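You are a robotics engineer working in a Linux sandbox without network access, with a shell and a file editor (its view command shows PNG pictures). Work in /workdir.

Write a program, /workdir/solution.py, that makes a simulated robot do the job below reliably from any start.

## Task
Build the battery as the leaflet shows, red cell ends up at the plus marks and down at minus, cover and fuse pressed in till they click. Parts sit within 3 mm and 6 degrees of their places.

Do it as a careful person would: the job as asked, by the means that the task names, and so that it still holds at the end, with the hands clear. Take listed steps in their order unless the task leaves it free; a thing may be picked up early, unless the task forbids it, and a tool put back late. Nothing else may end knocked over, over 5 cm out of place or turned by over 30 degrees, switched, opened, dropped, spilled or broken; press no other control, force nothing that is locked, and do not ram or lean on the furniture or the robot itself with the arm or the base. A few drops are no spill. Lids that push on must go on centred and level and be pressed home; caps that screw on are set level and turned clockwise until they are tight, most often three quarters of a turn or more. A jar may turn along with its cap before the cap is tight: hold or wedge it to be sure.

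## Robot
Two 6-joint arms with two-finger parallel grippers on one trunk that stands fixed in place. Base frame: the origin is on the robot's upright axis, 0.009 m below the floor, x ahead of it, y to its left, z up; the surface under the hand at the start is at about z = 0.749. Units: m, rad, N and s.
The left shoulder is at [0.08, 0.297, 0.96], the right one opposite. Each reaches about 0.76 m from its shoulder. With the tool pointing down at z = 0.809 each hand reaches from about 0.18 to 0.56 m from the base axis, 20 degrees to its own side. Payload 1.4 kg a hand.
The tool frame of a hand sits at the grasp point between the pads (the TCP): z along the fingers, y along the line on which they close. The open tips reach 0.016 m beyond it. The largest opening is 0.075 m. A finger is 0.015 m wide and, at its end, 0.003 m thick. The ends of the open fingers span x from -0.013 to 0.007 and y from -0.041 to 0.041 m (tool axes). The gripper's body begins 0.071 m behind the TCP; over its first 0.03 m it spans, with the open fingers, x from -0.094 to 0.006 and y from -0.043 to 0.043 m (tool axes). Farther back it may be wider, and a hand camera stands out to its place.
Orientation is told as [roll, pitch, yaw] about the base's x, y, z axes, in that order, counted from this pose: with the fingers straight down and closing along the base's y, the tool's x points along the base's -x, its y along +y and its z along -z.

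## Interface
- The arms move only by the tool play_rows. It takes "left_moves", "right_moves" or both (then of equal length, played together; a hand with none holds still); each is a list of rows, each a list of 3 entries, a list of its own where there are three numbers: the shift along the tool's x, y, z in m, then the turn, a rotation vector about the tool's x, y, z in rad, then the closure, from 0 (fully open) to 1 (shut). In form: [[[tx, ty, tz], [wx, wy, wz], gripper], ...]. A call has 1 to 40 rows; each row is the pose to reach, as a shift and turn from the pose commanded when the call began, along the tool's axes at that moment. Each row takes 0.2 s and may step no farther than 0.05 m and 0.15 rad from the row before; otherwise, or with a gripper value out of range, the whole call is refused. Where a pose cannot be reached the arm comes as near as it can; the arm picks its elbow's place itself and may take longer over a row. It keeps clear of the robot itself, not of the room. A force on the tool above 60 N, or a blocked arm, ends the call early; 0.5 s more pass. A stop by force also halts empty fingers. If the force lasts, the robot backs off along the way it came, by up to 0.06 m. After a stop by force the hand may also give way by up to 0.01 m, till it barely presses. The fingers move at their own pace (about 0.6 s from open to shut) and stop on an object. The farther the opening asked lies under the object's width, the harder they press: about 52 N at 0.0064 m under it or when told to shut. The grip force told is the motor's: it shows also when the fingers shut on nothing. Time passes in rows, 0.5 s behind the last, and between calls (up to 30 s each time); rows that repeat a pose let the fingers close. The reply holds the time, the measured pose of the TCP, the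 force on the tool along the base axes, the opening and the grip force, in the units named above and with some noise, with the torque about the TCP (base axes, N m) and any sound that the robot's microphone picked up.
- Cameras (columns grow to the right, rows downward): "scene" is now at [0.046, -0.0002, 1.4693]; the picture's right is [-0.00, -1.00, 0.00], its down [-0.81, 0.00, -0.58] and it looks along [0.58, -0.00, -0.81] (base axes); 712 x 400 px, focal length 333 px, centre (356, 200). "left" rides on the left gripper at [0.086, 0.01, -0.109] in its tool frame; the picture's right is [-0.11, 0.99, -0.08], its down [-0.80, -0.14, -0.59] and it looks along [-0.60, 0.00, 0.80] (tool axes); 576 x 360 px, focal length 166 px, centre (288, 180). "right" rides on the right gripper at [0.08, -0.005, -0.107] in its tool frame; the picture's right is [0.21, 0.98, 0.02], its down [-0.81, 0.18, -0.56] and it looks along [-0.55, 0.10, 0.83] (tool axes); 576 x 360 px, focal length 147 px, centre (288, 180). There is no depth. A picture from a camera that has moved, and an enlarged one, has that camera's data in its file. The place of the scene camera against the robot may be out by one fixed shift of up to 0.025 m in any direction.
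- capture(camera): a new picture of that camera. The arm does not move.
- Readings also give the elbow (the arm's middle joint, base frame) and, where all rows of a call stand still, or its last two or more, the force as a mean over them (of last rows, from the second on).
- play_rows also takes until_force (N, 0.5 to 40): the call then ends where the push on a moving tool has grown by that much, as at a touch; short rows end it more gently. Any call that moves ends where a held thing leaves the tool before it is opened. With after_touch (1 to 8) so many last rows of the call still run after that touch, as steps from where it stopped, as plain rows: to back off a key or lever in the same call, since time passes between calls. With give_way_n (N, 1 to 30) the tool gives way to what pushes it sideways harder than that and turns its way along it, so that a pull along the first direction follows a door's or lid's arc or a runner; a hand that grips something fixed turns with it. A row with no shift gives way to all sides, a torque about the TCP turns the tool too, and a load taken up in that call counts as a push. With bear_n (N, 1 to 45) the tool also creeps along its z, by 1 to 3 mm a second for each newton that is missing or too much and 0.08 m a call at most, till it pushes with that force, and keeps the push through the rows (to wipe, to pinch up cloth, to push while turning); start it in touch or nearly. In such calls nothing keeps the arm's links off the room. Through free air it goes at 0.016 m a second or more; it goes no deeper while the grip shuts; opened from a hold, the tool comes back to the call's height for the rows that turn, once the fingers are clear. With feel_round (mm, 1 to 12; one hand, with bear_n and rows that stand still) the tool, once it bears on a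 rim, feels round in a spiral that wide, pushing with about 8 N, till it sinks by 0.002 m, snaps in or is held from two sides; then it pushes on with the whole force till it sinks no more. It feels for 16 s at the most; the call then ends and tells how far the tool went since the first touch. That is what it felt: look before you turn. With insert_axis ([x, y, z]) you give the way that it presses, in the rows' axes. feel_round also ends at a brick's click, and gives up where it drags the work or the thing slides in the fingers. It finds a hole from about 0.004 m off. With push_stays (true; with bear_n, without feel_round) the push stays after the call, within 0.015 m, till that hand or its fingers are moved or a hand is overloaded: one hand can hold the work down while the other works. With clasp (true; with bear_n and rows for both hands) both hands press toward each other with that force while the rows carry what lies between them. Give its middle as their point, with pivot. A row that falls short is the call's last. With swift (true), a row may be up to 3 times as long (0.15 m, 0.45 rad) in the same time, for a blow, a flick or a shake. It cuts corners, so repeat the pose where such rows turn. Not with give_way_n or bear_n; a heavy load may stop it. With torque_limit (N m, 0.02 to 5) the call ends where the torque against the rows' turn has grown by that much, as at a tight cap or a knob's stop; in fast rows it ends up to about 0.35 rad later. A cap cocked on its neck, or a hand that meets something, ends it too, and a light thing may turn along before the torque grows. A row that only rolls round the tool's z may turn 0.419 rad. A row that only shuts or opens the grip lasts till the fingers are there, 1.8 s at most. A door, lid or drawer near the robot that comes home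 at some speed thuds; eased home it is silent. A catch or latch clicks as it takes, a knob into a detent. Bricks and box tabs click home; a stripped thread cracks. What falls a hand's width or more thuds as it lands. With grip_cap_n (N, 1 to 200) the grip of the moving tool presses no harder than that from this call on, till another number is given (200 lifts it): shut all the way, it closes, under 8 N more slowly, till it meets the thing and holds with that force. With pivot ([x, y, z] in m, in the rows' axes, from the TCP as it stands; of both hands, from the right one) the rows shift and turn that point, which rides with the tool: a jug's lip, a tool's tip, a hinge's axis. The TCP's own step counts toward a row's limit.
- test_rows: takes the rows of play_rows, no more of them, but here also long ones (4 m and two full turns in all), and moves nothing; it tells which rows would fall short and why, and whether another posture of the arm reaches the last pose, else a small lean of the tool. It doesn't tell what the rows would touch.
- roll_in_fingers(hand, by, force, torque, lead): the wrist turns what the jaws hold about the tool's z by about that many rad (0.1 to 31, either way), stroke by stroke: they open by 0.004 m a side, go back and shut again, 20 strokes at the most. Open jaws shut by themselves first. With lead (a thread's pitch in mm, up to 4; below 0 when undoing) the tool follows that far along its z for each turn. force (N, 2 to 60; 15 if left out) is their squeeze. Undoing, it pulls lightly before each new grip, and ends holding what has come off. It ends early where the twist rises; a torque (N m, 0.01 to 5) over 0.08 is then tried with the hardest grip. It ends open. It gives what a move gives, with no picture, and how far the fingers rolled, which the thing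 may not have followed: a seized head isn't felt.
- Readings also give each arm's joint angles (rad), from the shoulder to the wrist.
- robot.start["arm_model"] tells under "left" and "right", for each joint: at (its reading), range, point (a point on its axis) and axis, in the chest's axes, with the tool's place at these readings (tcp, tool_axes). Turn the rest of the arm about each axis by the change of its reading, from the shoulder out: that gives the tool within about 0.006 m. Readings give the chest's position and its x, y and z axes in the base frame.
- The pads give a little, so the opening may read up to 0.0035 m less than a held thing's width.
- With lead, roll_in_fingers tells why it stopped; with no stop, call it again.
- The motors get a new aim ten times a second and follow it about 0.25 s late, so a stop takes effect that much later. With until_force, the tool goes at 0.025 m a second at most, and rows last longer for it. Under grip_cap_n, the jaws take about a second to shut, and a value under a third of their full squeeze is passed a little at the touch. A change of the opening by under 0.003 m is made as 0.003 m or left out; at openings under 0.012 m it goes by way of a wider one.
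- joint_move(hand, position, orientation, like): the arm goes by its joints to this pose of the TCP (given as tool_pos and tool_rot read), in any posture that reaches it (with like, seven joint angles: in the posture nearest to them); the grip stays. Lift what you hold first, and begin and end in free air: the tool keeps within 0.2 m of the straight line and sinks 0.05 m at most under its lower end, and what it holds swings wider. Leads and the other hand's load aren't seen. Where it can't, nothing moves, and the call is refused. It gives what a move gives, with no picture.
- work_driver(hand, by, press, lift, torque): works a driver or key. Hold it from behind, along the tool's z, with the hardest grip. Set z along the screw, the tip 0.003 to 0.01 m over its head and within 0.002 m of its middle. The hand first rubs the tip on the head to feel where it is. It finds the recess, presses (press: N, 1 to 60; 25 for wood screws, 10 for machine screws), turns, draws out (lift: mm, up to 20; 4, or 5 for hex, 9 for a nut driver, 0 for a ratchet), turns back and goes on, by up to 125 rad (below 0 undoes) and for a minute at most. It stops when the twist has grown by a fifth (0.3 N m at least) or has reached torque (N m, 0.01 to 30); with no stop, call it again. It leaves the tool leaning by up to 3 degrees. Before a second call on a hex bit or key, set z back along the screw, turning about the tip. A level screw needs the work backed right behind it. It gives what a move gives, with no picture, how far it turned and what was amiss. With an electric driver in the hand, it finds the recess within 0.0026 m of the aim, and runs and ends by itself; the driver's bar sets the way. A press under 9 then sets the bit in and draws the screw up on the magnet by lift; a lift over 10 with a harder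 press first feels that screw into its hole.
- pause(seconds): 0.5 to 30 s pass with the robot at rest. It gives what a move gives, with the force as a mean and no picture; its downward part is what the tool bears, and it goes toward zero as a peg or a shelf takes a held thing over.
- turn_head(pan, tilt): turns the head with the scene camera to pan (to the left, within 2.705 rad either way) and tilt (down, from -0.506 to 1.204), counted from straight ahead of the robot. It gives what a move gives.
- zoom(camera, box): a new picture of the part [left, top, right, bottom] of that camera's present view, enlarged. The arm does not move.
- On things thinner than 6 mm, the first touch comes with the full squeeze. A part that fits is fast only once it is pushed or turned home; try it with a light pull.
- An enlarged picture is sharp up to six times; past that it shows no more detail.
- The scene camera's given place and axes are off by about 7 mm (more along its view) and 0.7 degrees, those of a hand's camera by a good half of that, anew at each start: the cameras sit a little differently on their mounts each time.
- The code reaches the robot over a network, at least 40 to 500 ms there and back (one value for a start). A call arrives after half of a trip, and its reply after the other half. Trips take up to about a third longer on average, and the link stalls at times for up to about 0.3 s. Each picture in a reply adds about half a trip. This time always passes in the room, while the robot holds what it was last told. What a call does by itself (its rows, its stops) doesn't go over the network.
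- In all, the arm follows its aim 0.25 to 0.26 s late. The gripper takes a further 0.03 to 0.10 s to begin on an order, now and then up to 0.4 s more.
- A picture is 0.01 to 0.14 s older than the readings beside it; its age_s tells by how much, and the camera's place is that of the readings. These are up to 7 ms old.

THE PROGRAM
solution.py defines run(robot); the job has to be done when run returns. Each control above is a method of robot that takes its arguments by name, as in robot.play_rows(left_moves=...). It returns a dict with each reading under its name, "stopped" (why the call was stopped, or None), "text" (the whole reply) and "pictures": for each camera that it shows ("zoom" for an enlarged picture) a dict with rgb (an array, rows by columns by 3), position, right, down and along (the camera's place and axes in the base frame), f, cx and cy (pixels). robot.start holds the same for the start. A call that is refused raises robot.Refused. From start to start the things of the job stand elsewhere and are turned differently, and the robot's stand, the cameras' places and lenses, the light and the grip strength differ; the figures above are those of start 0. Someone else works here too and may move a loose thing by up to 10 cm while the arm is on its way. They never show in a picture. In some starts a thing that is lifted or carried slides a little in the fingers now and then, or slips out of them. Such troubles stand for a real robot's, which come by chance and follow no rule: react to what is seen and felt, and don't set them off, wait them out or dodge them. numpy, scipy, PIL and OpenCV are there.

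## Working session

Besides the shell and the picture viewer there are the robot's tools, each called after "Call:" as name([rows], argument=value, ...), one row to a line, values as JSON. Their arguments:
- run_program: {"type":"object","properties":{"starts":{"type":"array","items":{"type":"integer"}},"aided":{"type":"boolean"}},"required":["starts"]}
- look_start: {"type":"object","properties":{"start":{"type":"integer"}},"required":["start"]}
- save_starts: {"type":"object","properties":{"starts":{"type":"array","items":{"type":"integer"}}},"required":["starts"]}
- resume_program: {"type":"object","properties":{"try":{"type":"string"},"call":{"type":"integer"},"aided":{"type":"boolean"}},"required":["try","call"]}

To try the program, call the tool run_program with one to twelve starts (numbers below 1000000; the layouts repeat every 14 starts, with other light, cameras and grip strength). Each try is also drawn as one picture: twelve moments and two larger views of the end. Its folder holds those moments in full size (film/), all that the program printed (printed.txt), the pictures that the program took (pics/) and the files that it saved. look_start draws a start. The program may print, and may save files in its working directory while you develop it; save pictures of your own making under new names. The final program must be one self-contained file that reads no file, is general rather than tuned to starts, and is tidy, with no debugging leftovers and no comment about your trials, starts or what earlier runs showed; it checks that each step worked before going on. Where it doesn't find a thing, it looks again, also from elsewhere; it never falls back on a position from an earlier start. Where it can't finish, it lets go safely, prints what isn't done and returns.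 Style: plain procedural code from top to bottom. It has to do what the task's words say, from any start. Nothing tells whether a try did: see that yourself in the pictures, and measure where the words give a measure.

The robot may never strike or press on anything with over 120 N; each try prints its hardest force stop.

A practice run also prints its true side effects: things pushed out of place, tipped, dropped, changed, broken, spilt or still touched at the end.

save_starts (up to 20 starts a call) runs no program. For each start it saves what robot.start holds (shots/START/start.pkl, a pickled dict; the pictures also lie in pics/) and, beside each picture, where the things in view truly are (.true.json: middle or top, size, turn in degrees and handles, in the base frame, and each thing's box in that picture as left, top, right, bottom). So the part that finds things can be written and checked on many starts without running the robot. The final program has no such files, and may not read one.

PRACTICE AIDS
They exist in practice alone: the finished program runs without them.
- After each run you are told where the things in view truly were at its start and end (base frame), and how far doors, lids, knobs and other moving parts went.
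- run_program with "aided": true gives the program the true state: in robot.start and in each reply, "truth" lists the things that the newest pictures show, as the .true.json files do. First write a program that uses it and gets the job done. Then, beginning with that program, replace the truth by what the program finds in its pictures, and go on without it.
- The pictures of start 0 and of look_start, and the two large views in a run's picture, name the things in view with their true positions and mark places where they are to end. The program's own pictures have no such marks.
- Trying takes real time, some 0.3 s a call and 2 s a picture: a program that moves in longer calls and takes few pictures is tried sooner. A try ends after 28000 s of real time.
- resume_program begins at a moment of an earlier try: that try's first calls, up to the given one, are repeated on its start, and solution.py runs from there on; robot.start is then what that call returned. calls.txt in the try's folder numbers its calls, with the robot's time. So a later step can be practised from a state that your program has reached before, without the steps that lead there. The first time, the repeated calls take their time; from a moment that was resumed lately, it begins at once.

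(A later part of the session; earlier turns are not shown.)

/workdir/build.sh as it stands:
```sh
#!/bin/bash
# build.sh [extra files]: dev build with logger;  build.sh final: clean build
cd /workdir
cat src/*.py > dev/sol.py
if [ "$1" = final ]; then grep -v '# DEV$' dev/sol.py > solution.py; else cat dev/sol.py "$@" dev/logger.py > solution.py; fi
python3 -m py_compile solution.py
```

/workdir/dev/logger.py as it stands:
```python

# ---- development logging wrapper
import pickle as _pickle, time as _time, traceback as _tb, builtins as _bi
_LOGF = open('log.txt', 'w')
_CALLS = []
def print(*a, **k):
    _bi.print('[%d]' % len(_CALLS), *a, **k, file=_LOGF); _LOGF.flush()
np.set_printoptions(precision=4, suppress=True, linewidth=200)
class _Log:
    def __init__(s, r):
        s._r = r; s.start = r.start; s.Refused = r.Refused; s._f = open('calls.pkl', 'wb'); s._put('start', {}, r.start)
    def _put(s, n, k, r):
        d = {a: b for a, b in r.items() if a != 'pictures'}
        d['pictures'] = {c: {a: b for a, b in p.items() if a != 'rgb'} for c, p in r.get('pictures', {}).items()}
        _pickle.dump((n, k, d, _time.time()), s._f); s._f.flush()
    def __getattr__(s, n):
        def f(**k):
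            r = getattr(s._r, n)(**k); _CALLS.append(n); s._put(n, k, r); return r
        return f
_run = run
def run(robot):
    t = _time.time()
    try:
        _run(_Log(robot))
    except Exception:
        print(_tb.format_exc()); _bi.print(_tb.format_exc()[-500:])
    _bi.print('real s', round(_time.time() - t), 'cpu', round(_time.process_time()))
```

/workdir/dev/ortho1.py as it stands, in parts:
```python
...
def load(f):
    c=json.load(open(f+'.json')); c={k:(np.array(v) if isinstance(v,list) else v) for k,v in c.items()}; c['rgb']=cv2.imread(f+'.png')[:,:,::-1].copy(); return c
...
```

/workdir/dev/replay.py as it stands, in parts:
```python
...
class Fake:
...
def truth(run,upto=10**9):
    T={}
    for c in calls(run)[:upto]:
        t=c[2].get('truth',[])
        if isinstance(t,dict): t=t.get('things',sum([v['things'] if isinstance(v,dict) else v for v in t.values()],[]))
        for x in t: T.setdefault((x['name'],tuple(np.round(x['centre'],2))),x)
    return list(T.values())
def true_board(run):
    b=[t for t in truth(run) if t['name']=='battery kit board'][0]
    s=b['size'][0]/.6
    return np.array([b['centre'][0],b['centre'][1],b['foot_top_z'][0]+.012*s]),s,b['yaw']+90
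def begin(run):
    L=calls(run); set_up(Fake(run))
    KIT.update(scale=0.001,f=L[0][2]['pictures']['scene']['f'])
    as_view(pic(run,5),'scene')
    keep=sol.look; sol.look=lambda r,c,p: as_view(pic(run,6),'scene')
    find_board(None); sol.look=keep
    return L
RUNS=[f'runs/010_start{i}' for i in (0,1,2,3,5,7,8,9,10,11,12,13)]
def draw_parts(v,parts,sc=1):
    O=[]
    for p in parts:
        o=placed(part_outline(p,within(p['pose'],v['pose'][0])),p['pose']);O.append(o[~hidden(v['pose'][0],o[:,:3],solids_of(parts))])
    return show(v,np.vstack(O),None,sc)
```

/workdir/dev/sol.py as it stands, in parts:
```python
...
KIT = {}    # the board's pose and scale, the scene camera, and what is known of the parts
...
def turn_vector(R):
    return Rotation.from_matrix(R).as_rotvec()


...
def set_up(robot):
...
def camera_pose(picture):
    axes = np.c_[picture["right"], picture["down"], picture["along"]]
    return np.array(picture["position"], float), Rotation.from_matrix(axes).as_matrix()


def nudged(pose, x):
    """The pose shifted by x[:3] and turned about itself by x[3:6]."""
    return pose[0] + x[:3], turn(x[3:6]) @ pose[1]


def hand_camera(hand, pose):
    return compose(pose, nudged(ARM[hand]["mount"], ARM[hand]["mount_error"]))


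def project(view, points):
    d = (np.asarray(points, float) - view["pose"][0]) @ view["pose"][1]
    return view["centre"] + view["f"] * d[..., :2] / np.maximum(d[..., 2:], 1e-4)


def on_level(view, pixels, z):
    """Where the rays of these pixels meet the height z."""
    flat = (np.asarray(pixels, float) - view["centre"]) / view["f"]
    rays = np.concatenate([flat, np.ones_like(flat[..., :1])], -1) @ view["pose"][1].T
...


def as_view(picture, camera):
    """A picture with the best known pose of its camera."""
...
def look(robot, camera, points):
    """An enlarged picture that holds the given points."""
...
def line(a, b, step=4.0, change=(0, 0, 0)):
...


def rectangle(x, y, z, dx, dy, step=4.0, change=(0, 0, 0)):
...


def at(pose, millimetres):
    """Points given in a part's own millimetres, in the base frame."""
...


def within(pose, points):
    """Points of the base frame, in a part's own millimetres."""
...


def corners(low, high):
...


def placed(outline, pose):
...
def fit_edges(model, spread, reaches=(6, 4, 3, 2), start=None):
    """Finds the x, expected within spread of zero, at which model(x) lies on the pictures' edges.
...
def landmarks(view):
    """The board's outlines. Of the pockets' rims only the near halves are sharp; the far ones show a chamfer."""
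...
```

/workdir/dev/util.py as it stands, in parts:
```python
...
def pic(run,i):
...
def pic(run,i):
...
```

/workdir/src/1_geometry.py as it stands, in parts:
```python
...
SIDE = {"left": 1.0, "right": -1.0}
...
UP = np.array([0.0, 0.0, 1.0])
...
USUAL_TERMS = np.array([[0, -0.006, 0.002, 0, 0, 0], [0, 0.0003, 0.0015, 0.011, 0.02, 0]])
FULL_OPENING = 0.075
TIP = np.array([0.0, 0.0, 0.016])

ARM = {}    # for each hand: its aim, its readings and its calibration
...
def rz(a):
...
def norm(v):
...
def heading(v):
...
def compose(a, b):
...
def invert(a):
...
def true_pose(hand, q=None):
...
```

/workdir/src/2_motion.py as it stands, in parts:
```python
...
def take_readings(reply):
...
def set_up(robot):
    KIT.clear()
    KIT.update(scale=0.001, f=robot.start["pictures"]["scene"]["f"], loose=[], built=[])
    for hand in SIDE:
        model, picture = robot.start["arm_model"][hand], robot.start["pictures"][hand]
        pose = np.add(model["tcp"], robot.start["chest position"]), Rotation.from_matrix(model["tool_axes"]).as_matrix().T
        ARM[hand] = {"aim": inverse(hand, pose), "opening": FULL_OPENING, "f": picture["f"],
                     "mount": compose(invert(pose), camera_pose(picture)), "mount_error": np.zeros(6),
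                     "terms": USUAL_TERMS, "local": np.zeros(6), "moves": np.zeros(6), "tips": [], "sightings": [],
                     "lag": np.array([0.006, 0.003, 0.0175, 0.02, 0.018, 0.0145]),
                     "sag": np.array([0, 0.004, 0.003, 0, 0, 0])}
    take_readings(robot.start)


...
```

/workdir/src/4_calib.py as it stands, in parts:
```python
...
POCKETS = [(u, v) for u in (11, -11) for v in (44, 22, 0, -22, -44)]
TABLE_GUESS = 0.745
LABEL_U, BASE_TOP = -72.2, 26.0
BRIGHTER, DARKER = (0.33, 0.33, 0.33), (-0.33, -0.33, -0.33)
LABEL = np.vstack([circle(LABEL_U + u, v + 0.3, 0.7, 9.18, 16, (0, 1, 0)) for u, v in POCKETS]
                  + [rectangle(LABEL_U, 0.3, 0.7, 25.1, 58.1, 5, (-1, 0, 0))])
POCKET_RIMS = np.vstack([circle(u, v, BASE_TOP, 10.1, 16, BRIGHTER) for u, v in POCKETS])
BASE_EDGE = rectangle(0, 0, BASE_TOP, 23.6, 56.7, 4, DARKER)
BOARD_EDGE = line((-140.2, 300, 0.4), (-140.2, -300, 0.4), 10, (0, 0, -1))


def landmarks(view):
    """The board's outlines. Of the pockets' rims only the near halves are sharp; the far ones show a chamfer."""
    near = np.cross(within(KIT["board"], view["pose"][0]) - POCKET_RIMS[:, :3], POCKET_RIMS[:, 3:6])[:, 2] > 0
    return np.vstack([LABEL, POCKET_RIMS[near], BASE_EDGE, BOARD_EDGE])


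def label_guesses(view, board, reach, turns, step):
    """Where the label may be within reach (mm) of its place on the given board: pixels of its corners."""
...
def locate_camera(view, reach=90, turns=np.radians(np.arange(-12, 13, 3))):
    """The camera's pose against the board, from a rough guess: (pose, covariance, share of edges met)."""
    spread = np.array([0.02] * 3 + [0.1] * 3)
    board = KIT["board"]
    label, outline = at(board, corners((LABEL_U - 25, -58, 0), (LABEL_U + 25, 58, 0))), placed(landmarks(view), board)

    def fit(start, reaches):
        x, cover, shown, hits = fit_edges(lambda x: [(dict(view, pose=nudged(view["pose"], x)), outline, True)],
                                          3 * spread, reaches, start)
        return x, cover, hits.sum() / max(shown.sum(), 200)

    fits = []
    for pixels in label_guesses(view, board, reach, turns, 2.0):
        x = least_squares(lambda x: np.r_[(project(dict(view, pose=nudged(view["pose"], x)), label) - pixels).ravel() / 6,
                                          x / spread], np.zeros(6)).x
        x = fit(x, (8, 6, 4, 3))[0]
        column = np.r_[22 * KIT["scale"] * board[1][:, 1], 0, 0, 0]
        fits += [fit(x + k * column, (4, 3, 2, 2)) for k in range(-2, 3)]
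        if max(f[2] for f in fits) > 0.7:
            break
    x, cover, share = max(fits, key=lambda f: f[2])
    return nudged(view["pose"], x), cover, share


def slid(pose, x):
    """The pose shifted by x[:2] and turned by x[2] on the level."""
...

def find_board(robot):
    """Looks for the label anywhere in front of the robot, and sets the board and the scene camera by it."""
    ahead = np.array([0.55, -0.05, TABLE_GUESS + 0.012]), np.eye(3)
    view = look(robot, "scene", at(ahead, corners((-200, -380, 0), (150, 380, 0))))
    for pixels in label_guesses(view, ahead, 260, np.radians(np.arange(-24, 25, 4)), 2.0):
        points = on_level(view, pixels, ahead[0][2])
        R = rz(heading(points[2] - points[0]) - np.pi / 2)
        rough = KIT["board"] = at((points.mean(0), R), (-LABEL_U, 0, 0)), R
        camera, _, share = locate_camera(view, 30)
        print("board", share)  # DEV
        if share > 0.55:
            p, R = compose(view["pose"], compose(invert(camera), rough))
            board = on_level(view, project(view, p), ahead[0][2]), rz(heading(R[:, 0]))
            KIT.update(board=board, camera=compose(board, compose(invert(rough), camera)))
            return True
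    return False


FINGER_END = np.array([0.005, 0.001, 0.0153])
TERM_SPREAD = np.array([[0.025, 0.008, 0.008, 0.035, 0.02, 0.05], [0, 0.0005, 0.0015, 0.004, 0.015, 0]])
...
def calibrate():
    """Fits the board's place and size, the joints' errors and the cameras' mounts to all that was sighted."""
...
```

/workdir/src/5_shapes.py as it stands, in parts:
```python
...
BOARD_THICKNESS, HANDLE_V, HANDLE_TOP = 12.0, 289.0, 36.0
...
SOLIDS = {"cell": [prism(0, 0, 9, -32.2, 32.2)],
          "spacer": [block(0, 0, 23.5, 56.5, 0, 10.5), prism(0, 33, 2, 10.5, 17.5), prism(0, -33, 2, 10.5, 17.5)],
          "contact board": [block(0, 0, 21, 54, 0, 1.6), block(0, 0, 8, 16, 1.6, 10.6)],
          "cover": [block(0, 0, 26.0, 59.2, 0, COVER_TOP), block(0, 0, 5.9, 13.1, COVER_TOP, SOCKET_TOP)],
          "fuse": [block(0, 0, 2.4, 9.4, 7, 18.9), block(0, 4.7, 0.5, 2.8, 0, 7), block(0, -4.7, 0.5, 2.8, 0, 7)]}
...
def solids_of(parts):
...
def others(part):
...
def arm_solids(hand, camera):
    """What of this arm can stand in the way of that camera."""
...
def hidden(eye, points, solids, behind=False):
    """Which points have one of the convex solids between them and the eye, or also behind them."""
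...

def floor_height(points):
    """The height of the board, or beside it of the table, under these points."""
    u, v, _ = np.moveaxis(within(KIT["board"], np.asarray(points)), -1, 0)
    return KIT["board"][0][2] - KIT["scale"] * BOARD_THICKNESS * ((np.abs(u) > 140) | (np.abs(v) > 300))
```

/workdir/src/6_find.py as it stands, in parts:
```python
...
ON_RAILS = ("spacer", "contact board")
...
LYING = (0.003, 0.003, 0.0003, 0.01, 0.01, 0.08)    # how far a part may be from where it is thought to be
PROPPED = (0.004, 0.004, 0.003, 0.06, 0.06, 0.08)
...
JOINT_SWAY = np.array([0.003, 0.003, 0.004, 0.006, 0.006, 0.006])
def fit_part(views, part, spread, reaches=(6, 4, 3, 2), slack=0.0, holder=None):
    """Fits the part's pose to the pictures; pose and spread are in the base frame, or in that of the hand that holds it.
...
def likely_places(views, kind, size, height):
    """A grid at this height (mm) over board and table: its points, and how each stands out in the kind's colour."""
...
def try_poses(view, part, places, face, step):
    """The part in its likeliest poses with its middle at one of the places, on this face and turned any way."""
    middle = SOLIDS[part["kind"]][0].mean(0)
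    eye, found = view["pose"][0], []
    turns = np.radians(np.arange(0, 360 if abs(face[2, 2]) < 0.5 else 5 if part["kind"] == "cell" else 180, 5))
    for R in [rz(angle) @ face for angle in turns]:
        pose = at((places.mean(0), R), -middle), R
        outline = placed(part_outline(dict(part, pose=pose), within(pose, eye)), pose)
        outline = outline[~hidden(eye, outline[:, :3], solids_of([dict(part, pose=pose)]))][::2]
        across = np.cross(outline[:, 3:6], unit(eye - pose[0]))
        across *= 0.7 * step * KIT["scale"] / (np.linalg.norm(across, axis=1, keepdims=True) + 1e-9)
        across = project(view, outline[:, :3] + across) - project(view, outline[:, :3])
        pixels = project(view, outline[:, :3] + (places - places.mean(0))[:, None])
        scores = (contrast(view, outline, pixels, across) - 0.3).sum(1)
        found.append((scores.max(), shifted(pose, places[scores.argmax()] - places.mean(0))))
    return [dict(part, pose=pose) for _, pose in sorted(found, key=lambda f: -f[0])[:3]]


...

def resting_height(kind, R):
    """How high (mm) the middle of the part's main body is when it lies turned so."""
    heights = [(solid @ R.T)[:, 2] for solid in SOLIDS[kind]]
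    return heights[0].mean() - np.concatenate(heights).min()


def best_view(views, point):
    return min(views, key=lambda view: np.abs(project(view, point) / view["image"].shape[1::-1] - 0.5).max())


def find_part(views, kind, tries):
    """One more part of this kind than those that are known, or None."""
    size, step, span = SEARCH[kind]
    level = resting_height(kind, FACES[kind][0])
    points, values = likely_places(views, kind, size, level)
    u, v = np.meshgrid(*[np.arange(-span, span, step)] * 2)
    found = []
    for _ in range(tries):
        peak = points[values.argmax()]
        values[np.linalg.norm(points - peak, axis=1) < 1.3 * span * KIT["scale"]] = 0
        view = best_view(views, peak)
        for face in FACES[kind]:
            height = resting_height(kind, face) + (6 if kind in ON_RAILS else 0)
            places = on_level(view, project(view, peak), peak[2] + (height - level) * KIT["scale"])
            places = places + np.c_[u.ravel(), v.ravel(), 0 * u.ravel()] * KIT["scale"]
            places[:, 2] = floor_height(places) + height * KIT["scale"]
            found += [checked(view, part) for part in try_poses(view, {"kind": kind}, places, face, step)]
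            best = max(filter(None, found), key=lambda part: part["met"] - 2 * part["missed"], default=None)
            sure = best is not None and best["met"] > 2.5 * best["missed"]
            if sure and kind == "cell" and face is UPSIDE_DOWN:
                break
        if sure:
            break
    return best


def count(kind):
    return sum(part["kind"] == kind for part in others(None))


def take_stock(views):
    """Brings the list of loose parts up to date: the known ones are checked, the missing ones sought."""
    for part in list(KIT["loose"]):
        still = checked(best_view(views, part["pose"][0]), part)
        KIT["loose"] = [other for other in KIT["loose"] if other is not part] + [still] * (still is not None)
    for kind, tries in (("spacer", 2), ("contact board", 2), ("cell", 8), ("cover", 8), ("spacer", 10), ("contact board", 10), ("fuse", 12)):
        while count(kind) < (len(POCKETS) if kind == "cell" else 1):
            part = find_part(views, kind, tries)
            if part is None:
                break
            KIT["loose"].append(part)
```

View /workdir/a.png

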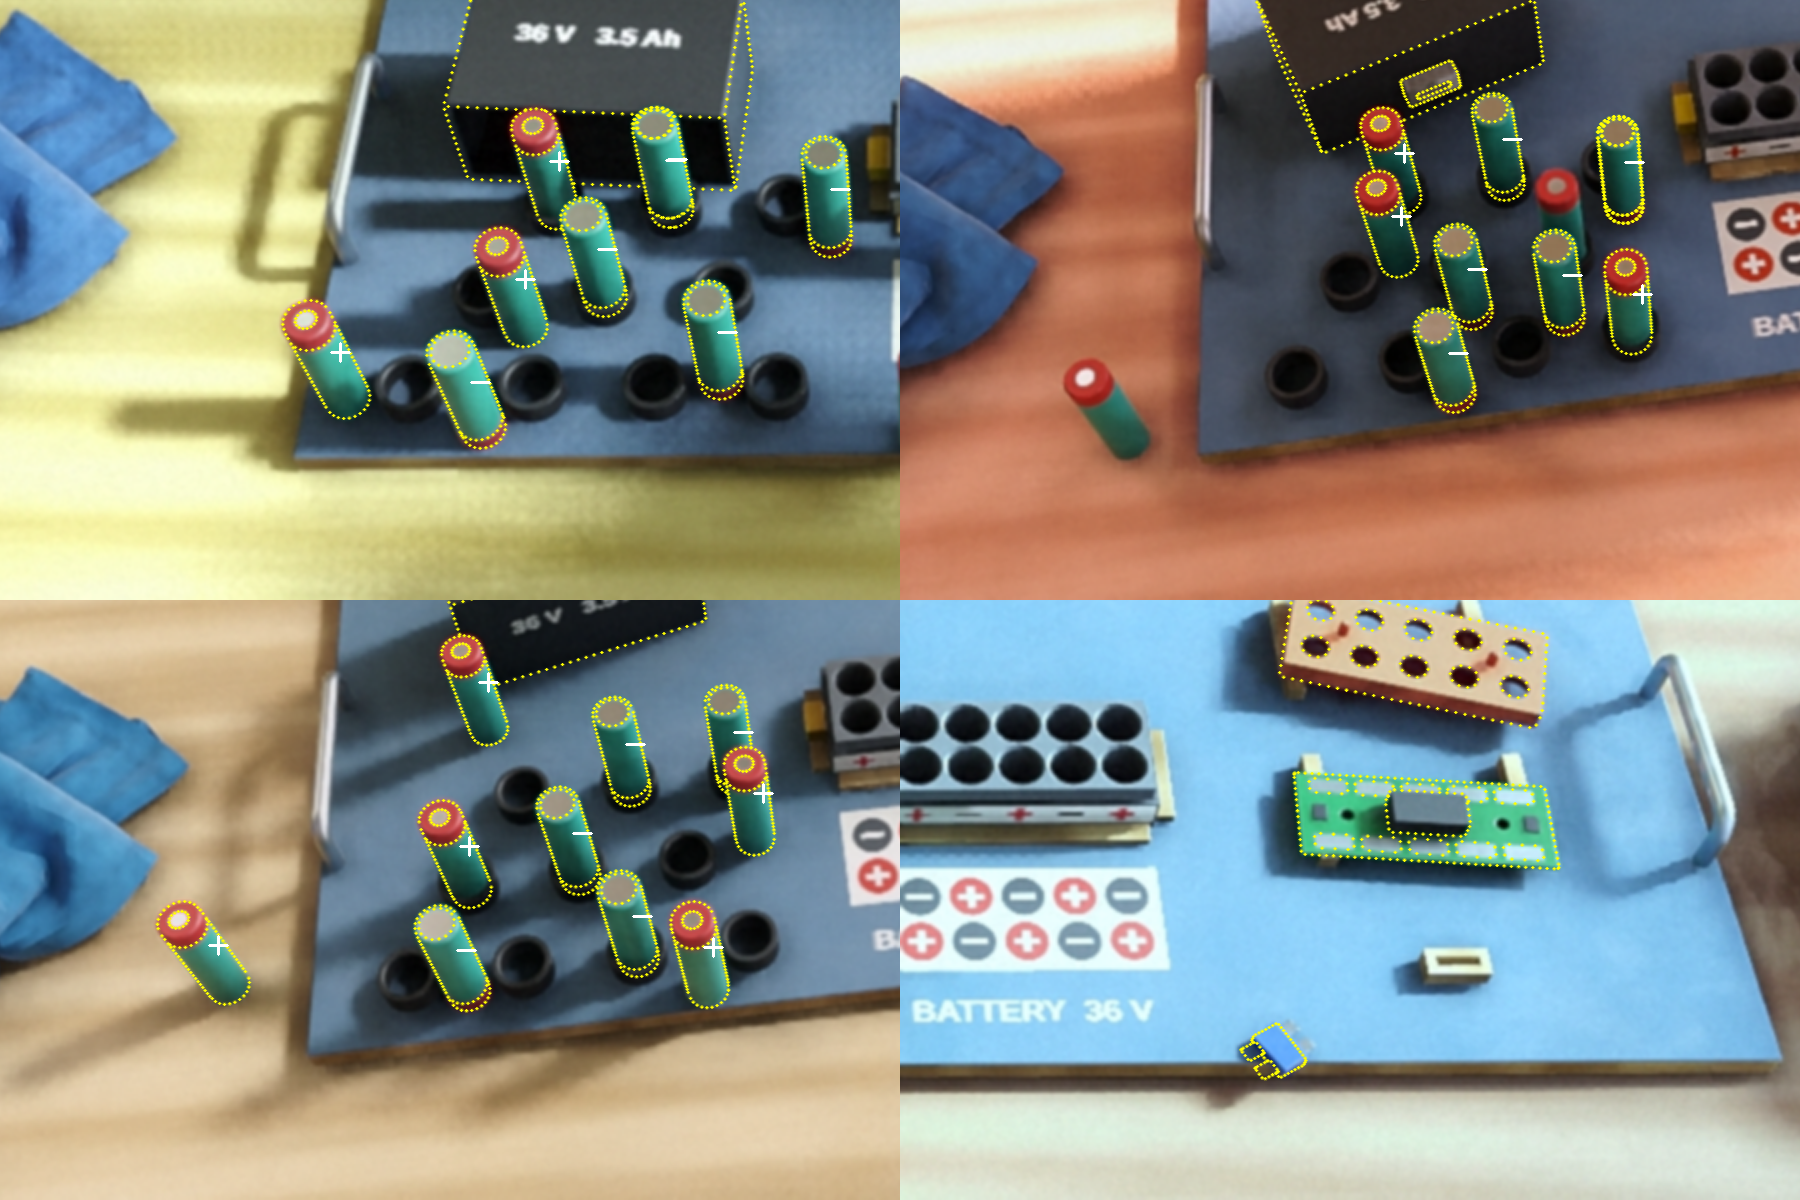

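```bash
cd /workdir && cat dev/t_cal3.py | head -20; cat > dev/x.py <<'E'
from replay import *
S=pickle.load(open('dev/scenes.pkl','rb'))
W=(0.7,0,-0.7)
for run,(K,V) in S.items():
    set_up(Fake(run));KIT.update(K)
    outs=[(v,placed(landmarks(v),KIT['board'])) for v in V[2:]]
    def model(x):
        e=np.vstack([line((-140,-300-x[6],.4),(140,-300-x[6],.4),8,W),line((140,300+x[7],.4),(-140,300+x[7],.4),8,W),line((140+x[8],-300,.4),(140+x[8],300,.4),10,W)])
        return [(dict(v,pose=nudged(v['pose'],x)),np.vstack([o,placed(e,KIT['board'])]),True) for v,o in outs]
    x,c,shown,hits=fit_edges(model,[.02]*3+[.03]*3+[2,2,2],(8,6,4,3,2,2))
    given=camera_pose(pic(run,5));P=nudged(V[2]['pose'],x)
    print(run[-2:],(x[:6]*1000).round(1),x[6:].round(2),hits.sum(),shown.sum(),np.degrees(turn_vector(P[1]@given[1].T)).round(2))
E
python3 dev/x.py
```

```text
from replay import *
import copy
out={}
for run in RUNS:
    sol.print=lambda *a: print(round(a[-1],2),end=' ')
    L=begin(run);first={}
    for i,c in enumerate(L):
        if 'left_width' in c[2]: take_readings(c[2])
        if c[0]=='zoom' and c[1]['camera']!='scene' and i not in (12,14):
            h=c[1]['camera'];first[h]=first.get(h,0)+1
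            (sight_fingertips if first[h] in (2,3) else sight_label)(as_view(pic(run,i),h),h)
    out[run]=copy.deepcopy((ARM,{k:v for k,v in KIT.items() if k!='last_fit'},true_board(run)))
    print(run,[len(a['tips']) for a in ARM.values()])
pickle.dump(out,open('dev/sights.pkl','wb'))
t0 [-4.4 -1.9 -3.2  1.6 -6.7  1.9] [-0.44 -1.32 -1.95] 1398 1567 [-0.51  0.45  0.1 ]
t1 [-0.6 -3.2  0.3  3.3 -0.5  1.7] [-0.73 -0.2  -1.51] 1416 1570 [0.52 0.75 0.1 ]
t2 [-2.2 -3.9 -1.6  4.3 -3.4  2.2] [-0.47 -1.13 -1.5 ] 1410 1551 [ 0.04 -0.35  0.13]
t3 [-6.2 -5.8 -3.7  6.  -8.7  3.4] [-0.88 -1.04 -1.89] 1363 1521 [-0.65 -0.01  0.19]
t5 [-3.2 -3.1 -2.7  3.  -5.2  2.3] [-0.95 -1.15 -2.3 ] 1398 1566 [0.04 0.07 0.13]
t7 [-1.9 -1.2 -1.3  0.8 -2.8  1.4] [-0.87 -0.75 -1.52] 1429 1567 [-0.26 -0.7   0.08]
t8 [-2.  -2.5 -1.2  2.7 -3.   1.4] [-0.93 -0.64 -1.21] 1386 1561 [-0.09 -0.4   0.08]
t9 [-5.1 -0.9 -3.8  0.4 -7.8  1.3] [-0.68 -0.54 -1.35] 1363 1512 [-0.38  0.47  0.07]
10 [-0.6 -1.9  0.4  2.3 -0.5  1.1] [-0.83 -0.73 -1.11] 1369 1562 [ 0.07 -0.25  0.06]
11 [-0.9 -1.3 -0.6  1.2 -1.3  1. ] [-1.06 -0.55 -1.52] 1312 1549 [0.37 0.31 0.06]
12 [-2.1  1.5 -1.6 -1.8 -3.2 -0.5] [-0.73 -0.41 -0.72] 1272 1471 [-0.04 -0.09 -0.03]
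13 [-5.1 -5.6 -3.8  5.7 -7.7  3.6] [-0.81 -0.88 -1.79] 1380 1544 [-0.28 -0.55  0.2 ]
t4 [ 0.6 -3.9  1.3  4.3  1.4  2.3] [-0.16 -0.43 -0.4 ] 1268 1451 [-0.   -0.16  0.13]
```

```bash
cd /workdir && python3 - <<'E'
s=open('src/4_calib.py').read()
s=s.replace('''BOARD_EDGE = line((-140.2, 300, 0.4), (-140.2, -300, 0.4), 10, (0, 0, -1))
''','''FRONT_EDGE = line((-140.2, 300, 0.4), (-140.2, -300, 0.4), 10, (0, 0, -1))
FAR_EDGES = np.array([point for point in rectangle(0, 0, 0.4, 138.6, 299.25, 10, (0.7, 0, -0.7)) if point[0] > -138])
''')
s=s.replace('''    return np.vstack([LABEL, POCKET_RIMS[near], BASE_EDGE, BOARD_EDGE])''','''    return np.vstack([LABEL, POCKET_RIMS[near], BASE_EDGE, FRONT_EDGE] + [FAR_EDGES] * (view["camera"] == "scene"))''')
s=s.replace('''    label, outline = at(board, corners((LABEL_U - 25, -58, 0), (LABEL_U + 25, 58, 0))), placed(landmarks(view), board)
''','''    label, outline = at(board, corners((LABEL_U - 25, -58, 0), (LABEL_U + 25, 58, 0))), placed(landmarks(view), board)
    seen = ~hidden(view["pose"][0], outline[:, :3], solids_of(KIT["built"]))
''').replace("pose=nudged(view[\"pose\"], x)), outline, True)]","pose=nudged(view[\"pose\"], x)), outline, seen)]")
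a=s.index('def find_board');b=s.index('FINGER_END =')
s=s[:a]+'''def put_board(board):
    """Notes that the board now lies at this pose, and with it all that is on it."""
    change = compose(board, invert(KIT["board"]))
    for part in others(None):
        if on_board(middle_of(part)):
            part["pose"] = compose(change, part["pose"])
    KIT["board"] = board


def find_board(robot):
    """Looks for the label anywhere in front of the robot, and sets the board and the scene camera by it."""
    ahead = np.array([0.5, -0.05, KIT["board"][0][2]]), np.eye(3)
    view = look(robot, "scene", at(ahead, corners((-230, -420, 0), (270, 380, 0))))
    for pixels in label_guesses(view, ahead, 260, np.radians(np.arange(-24, 25, 4)), 2.0):
        points = on_level(view, pixels, ahead[0][2])
        R = rz(heading(points[2] - points[0]) - np.pi / 2)
        rough = at((points.mean(0), R), (-LABEL_U, 0, 0)), R
        put_board(rough)
        camera, _, share = locate_camera(view, 30)
        print("board", share)  # DEV
        if share > 0.55:
            p, R = compose(view["pose"], compose(invert(camera), rough))
            put_board((on_level(view, project(view, p), ahead[0][2]), rz(heading(R[:, 0]))))
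            KIT["camera"] = compose(KIT["board"], compose(invert(rough), camera))
            return True
    return False


'''+s[b:]
s=s.replace("TABLE_GUESS = 0.745\n","")
open('src/4_calib.py','w').write(s)

s=open('src/2_motion.py').read()
s=s.replace('''f=robot.start["pictures"]["scene"]["f"], loose=[], built=[])''','''f=robot.start["pictures"]["scene"]["f"], board=(WORK_HEIGHT * UP, np.eye(3)), loose=[], built=[])''')
open('src/2_motion.py','w').write(s)
s=open('src/1_geometry.py').read()
s=s.replace('FULL_OPENING = 0.075\n','FULL_OPENING = 0.075\nWORK_HEIGHT = 0.757    # roughly; the hands\' cameras measure it\n')
open('src/1_geometry.py','w').write(s)

s=open('src/5_shapes.py').read()
a=s.index('def floor_height')
s=s[:a]+'''def middle_of(part):
    return at(part["pose"], SOLIDS[part["kind"]][0].mean(0))


def on_board(points):
    return np.all(np.abs(within(KIT["board"], points)[..., :2]) < (140, 300), axis=-1)


def floor_height(points):
    """The height of the board, or beside it of the table, under these points."""
    return KIT["board"][0][2] - KIT["scale"] * BOARD_THICKNESS * ~on_board(points)


'''
open('src/5_shapes.py','w').write(s)

s=open('src/6_find.py').read()
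a=s.index('    return [dict(part, pose=pose) for _, pose in sorted');b=s.index('def resting_height')
s=s[:a]+'''    poses = [pose for _, pose in sorted(found, key=lambda f: -f[0])]
    return [dict(part, pose=pose) for pose in poses[:3] + [pose for pose in poses if pose[1][:, 2] @ poses[0][1][:, 2] < -0.8][:1]]


def checked(views, part):
    """The part with its pose refined from above and borne out from the side, or None if it is not there."""
    spread = PROPPED if part["kind"] in ON_RAILS or part.get("propped") else LYING
    pose, _, met, missed = fit_part([best_view(views, part["pose"][0])], part, spread, (5, 4, 3, 3))
    if met < max(20, (4 if part["kind"] in ON_RAILS else 1.7) * missed):
        return None
    part["pose"] = pose
    if any(norm(middle_of(part) - middle_of(other)) < 0.012 for other in others(part) if other["kind"] == part["kind"]):
        return None
    side = min((view for view in views if view["camera"] in ARM), key=lambda view: norm(view["pose"][0] - pose[0]))
    more = fit_part([side], part, spread, (9, 4, 3, 3))[2:]
    part.update(met=met + more[0], missed=missed + more[1])
    return part if part["met"] > 1.7 * part["missed"] else None


'''+s[b:]
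s=s.replace('''    return min(views, key=lambda view: np.abs(project(view, point) / view["image"].shape[1::-1] - 0.5).max())''',
'''    return min((view for view in views if view["camera"] == "scene"),
               key=lambda view: np.abs(project(view, point) / view["image"].shape[1::-1] - 0.5).max())''')
s=s.replace("likely_places(views, kind, size, level)\n",'likely_places([view for view in views if view["camera"] == "scene"], kind, size, level)\n')
s=s.replace("found += [checked(view, part) for","found += [checked(views, part) for")
s=s.replace('''        still = checked(best_view(views, part["pose"][0]), part)
        KIT["loose"] = [other for other in KIT["loose"] if other is not part] + [still] * (still is not None)
''','''        if checked(views, part) is None:
            forget(part)
''')
s=s.replace('''def count(kind):''','''def forget(part):
    for name in ("loose", "built"):
        KIT[name] = [other for other in KIT[name] if other is not part]


def count(kind):''')
s=s.replace('best["met"] > 2.5 * best["missed"]','best["met"] > (2.5 if kind == "cell" else 4) * best["missed"]')
s+='''def align(view):
    """Sets a hand's camera right by the board's landmarks, or the board by the scene camera. Tells if they were met."""
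    camera, outline = view["camera"], landmarks(view)
    screens = solids_of(others(None)) + [s for hand in ARM for s in arm_solids(hand, camera)]
    seen = ~hidden(view["pose"][0], at(KIT["board"], outline[:, :3]), screens)
    if camera == "scene":
        x, _, shown, hits = fit_edges(lambda x: [(view, placed(outline, slid(KIT["board"], x)), seen)], (0.003, 0.003, 0.01), (10, 4, 3, 2))
        put_board(slid(KIT["board"], x))
    else:
        x, _, shown, hits = fit_edges(lambda x: [(dict(view, pose=hand_camera(camera, true_pose(camera, view["q"] + x))),
                                                  placed(outline, KIT["board"]), seen)], JOINT_SWAY, (10, 4, 3, 2))
        ARM[camera]["local"] += x
        view["pose"] = hand_camera(camera, true_pose(camera, view["q"]))
    return hits.sum() > 0.55 * shown.sum()


def survey(robot):
    """Pictures of the board and its surroundings, from the head and from the resting hands."""
    views = [look(robot, "scene", at(KIT["board"], corners((-240, v - 150, 0), (190, v + 150, 0)))) for v in (0, 215, -215)]
    if not align(views[0]):
        return None
    for hand, side in SIDE.items():
        views.append(look(robot, hand, at(KIT["board"], [(u, side * v, z) for u in (-140, 140) for v in (-60, 300) for z in (0, 70)])))
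        align(views[-1])
    return views


'''
open('src/6_find.py','w').write(s)
E
./build.sh dev/survey3.py
cat > dev/mk_scenes.py <<'E'
from replay import *
import copy
out={}
for run in RUNS:
    sol.print=lambda *a: None
    L=begin(run);first={}
    for i,c in enumerate(L):
        if 'left_width' in c[2]: take_readings(c[2])
        if c[0]=='zoom' and c[1]['camera']!='scene' and i not in (12,14):
            h=c[1]['camera'];first[h]=first.get(h,0)+1
            (sight_fingertips if first[h] in (2,3) else sight_label)(as_view(pic(run,i),h),h)
    calibrate();take_readings(L[4][2])
    V=[as_view(pic(run,i),L[i][1]['camera']) for i in (8,7,9,12,14)]
    ok=[align(v) for v in (V[0],V[3],V[4])]
    for v in V: v['image']=v['image'].astype(np.float16)
    KIT.pop('last_fit');pickle.dump((ARM,KIT,V),open(run+'/scene.pkl','wb'))
    print(run,[len(a['sightings']) for a in ARM.values()],ok,round(KIT['scale']*1000/true_board(run)[1],4),[round(v['f']) for v in V],flush=True)
E
cat > dev/t_find.py <<'E'
from replay import *
import time
ims=[]
N={'cell':'battery cell','spacer':'cell spacer','contact board':'contact board','cover':'battery cover','fuse':'blade fuse'}
for run in RUNS:
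    if sys.argv[1:] and run.split('start')[1] not in sys.argv[1:]: continue
    A,K,V=pickle.load(open(run+'/scene.pkl','rb'));ARM.update(A);KIT.update(K)
    for v in V: v['image']=v['image'].astype(np.float32)
    t=time.time();take_stock(V);t=time.time()-t
    out=[];E=[]
    p,s,yaw=true_board(run);T=truth(run)
    for part in KIT['loose']:
        pts=np.vstack(SOLIDS[part['kind']]);c=within(KIT['board'],at(part['pose'],(pts.min(0)+pts.max(0))/2))
        e=min([norm(((np.array(x['centre'])-p)@rz(np.radians(yaw))/s*1000-c)[:2]) for x in T if x['name']==N[part['kind']]])
        sh=100*part['met']//(part['met']+part['missed'])
        if part['kind']=='cell': E.append((e,sh,round(part['pose'][1][2,2])))
        else: out.append(f"{part['kind'][:3]}{'' if abs(part['pose'][1][2,2])>.9 else 'L'}{e:.0f}({sh})")
    E=np.array(E)
    print(run[-7:],f'{t:.0f}s',len(E),'sum',E[:,2].sum(),'maxerr',E[:,0].max().round(1),'minshare',E[:,1].min(),*out,flush=True)
    pickle.dump(KIT['loose'],open(run+'/loose.pkl','wb'));ims.append(np.hstack([draw_parts(v,KIT['loose'],1) for v in V[3:]]))
if len(ims)<=4: cv2.imwrite('a.png',np.vstack(ims))
E
python3 dev/mk_scenes.py; python3 dev/t_find.py
```

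```text
runs/010_start0 [7, 9] [np.True_, np.False_, np.True_] 0.998 [887, 840, 930, 599, 662]
runs/010_start1 [7, 10] [np.True_, np.True_, np.True_] 0.9976 [962, 918, 999, 674, 634]
runs/010_start2 [7, 9] [np.True_, np.True_, np.True_] 0.9985 [910, 890, 928, 614, 585]
runs/010_start3 [8, 6] [np.True_, np.True_, np.True_] 1.0016 [993, 984, 997, 658, 561]
runs/010_start5 [8, 9] [np.True_, np.True_, np.True_] 0.9999 [890, 851, 923, 636, 599]
runs/010_start7 [8, 8] [np.True_, np.True_, np.True_] 0.9975 [882, 851, 918, 601, 532]
runs/010_start8 [8, 8] [np.True_, np.True_, np.True_] 1.0021 [880, 856, 901, 588, 529]
runs/010_start9 [6, 8] [np.True_, np.True_, np.True_] 0.9998 [958, 958, 958, 689, 538]
runs/010_start10 [8, 9] [np.True_, np.True_, np.True_] 0.9995 [873, 851, 905, 608, 580]
runs/010_start11 [6, 9] [np.True_, np.True_, np.True_] 1.0 [904, 882, 928, 607, 618]
runs/010_start12 [3, 6] [np.True_, np.True_, np.False_] 1.002 [977, 977, 977, 609, 521]
runs/010_start13 [7, 9] [np.True_, np.True_, np.False_] 0.9992 [951, 938, 966, 666, 608]
_start0 11s 10 sum 0.0 maxerr 0.9 minshare 73.0 spa1(100) con4(97) cov1(94) fusL1(77)
_start1 11s 8 sum 2.0 maxerr 2.3 minshare 83.0 spa1(95) con2(97) covL1(99) fusL0(83)
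_start2 10s 9 sum -1.0 maxerr 2.7 minshare 75.0 spa0(97) con2(96) cov3(98) fusL1(100)
_start3 10s 8 sum 0.0 maxerr 1.0 minshare 71.0 spa1(100) con3(89) covL0(90) fusL1(95)
_start5 12s 8 sum 0.0 maxerr 1.0 minshare 83.0 spa1(97) con2(98) cov1(99) fusL1(99)
_start7 21s 10 sum 0.0 maxerr 1.5 minshare 79.0 spa1(93) con1(95) covL1(74) fusL1(97)
_start8 14s 9 sum 1.0 maxerr 2.5 minshare 70.0 spa0(94) con2(96) covL1(96) fusL1(95)
_start9 13s 10 sum 1.0 maxerr 14.7 minshare 65.0 spa2(94) con3(96) covL1(81) fusL2(94)
start10 10s 9 sum -1.0 maxerr 1.7 minshare 76.0 spa1(97) con2(96) cov1(96) fusL1(87)
start11 12s 8 sum 0.0 maxerr 0.9 minshare 87.0 spa1(97) con5(94) covL1(94) fusL1(93)
start12 18s 8 sum 0.0 maxerr 0.9 minshare 65.0 spa1(98) con4(97) cov1(81) fusL1(94)
start13 8s 10 sum 0.0 maxerr 12.3 minshare 83.0 spa0(97) con3(97) covL1(82) fusL2(80)
```

```bash
cd /workdir && python3 - <<'E'
s=open('src/6_find.py').read()
s=s.replace('''    more = fit_part([side], part, spread, (9, 4, 3, 3))[2:]
    part.update(met=met + more[0], missed=missed + more[1])
    return part if part["met"] > 1.7 * part["missed"] else None
''','''    more = (0, 0) if part["kind"] == "cell" else fit_part([side], part, spread, (9, 4, 3, 3))[2:]
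    part.update(met=met + more[0], missed=missed + more[1])
    return part
''').replace("The part with its pose refined from above and borne out from the side, or None if it is not there.","The part with its pose refined from above and also scored from the side, or None if it is not there.")
open('src/6_find.py','w').write(s)
E
./build.sh dev/survey3.py; python3 dev/t_find.py 1 2 3 5 8 9 10 11 & python3 dev/t_find.py 0 7 12 13; wait
```

```text
_start1 6s 10 sum 0.0 maxerr 2.3 minshare 75.0 spa1(95) con2(97) covL1(99) fusL0(83)
_start0 11s 10 sum 0.0 maxerr 0.9 minshare 76.0 spa1(100) con4(97) cov1(94) fusL1(77)
_start2 5s 10 sum 0.0 maxerr 2.7 minshare 85.0 spa0(97) con2(96) cov3(98) fusL1(100)
_start3 8s 10 sum 0.0 maxerr 1.0 minshare 72.0 spa1(100) con3(89) covL0(90) fusL1(95)
_start5 8s 10 sum 0.0 maxerr 1.0 minshare 74.0 spa1(97) con2(98) cov1(100) fusL1(99)
_start7 22s 10 sum 0.0 maxerr 1.5 minshare 89.0 spa1(93) con1(95) covL1(74) fusL1(97)
_start8 5s 10 sum 0.0 maxerr 2.5 minshare 81.0 spa0(94) con2(96) covL1(96) fusL1(95)
start12 5s 10 sum 0.0 maxerr 0.9 minshare 80.0 spa1(98) con4(97) cov1(82) fusL1(94)
_start9 5s 10 sum 0.0 maxerr 3.1 minshare 83.0 spa2(94) con3(96) covL1(87) fusL2(94)
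start13 6s 10 sum -1.0 maxerr 1.0 minshare 88.0 spa0(97) con3(97) covL1(82) fusL2(80)
start10 7s 10 sum 0.0 maxerr 1.7 minshare 80.0 spa1(97) con2(96) cov1(96) fusL1(87)
start11 5s 10 sum 0.0 maxerr 1.1 minshare 88.0 spa1(97) con5(94) covL1(94) fusL1(93)
```

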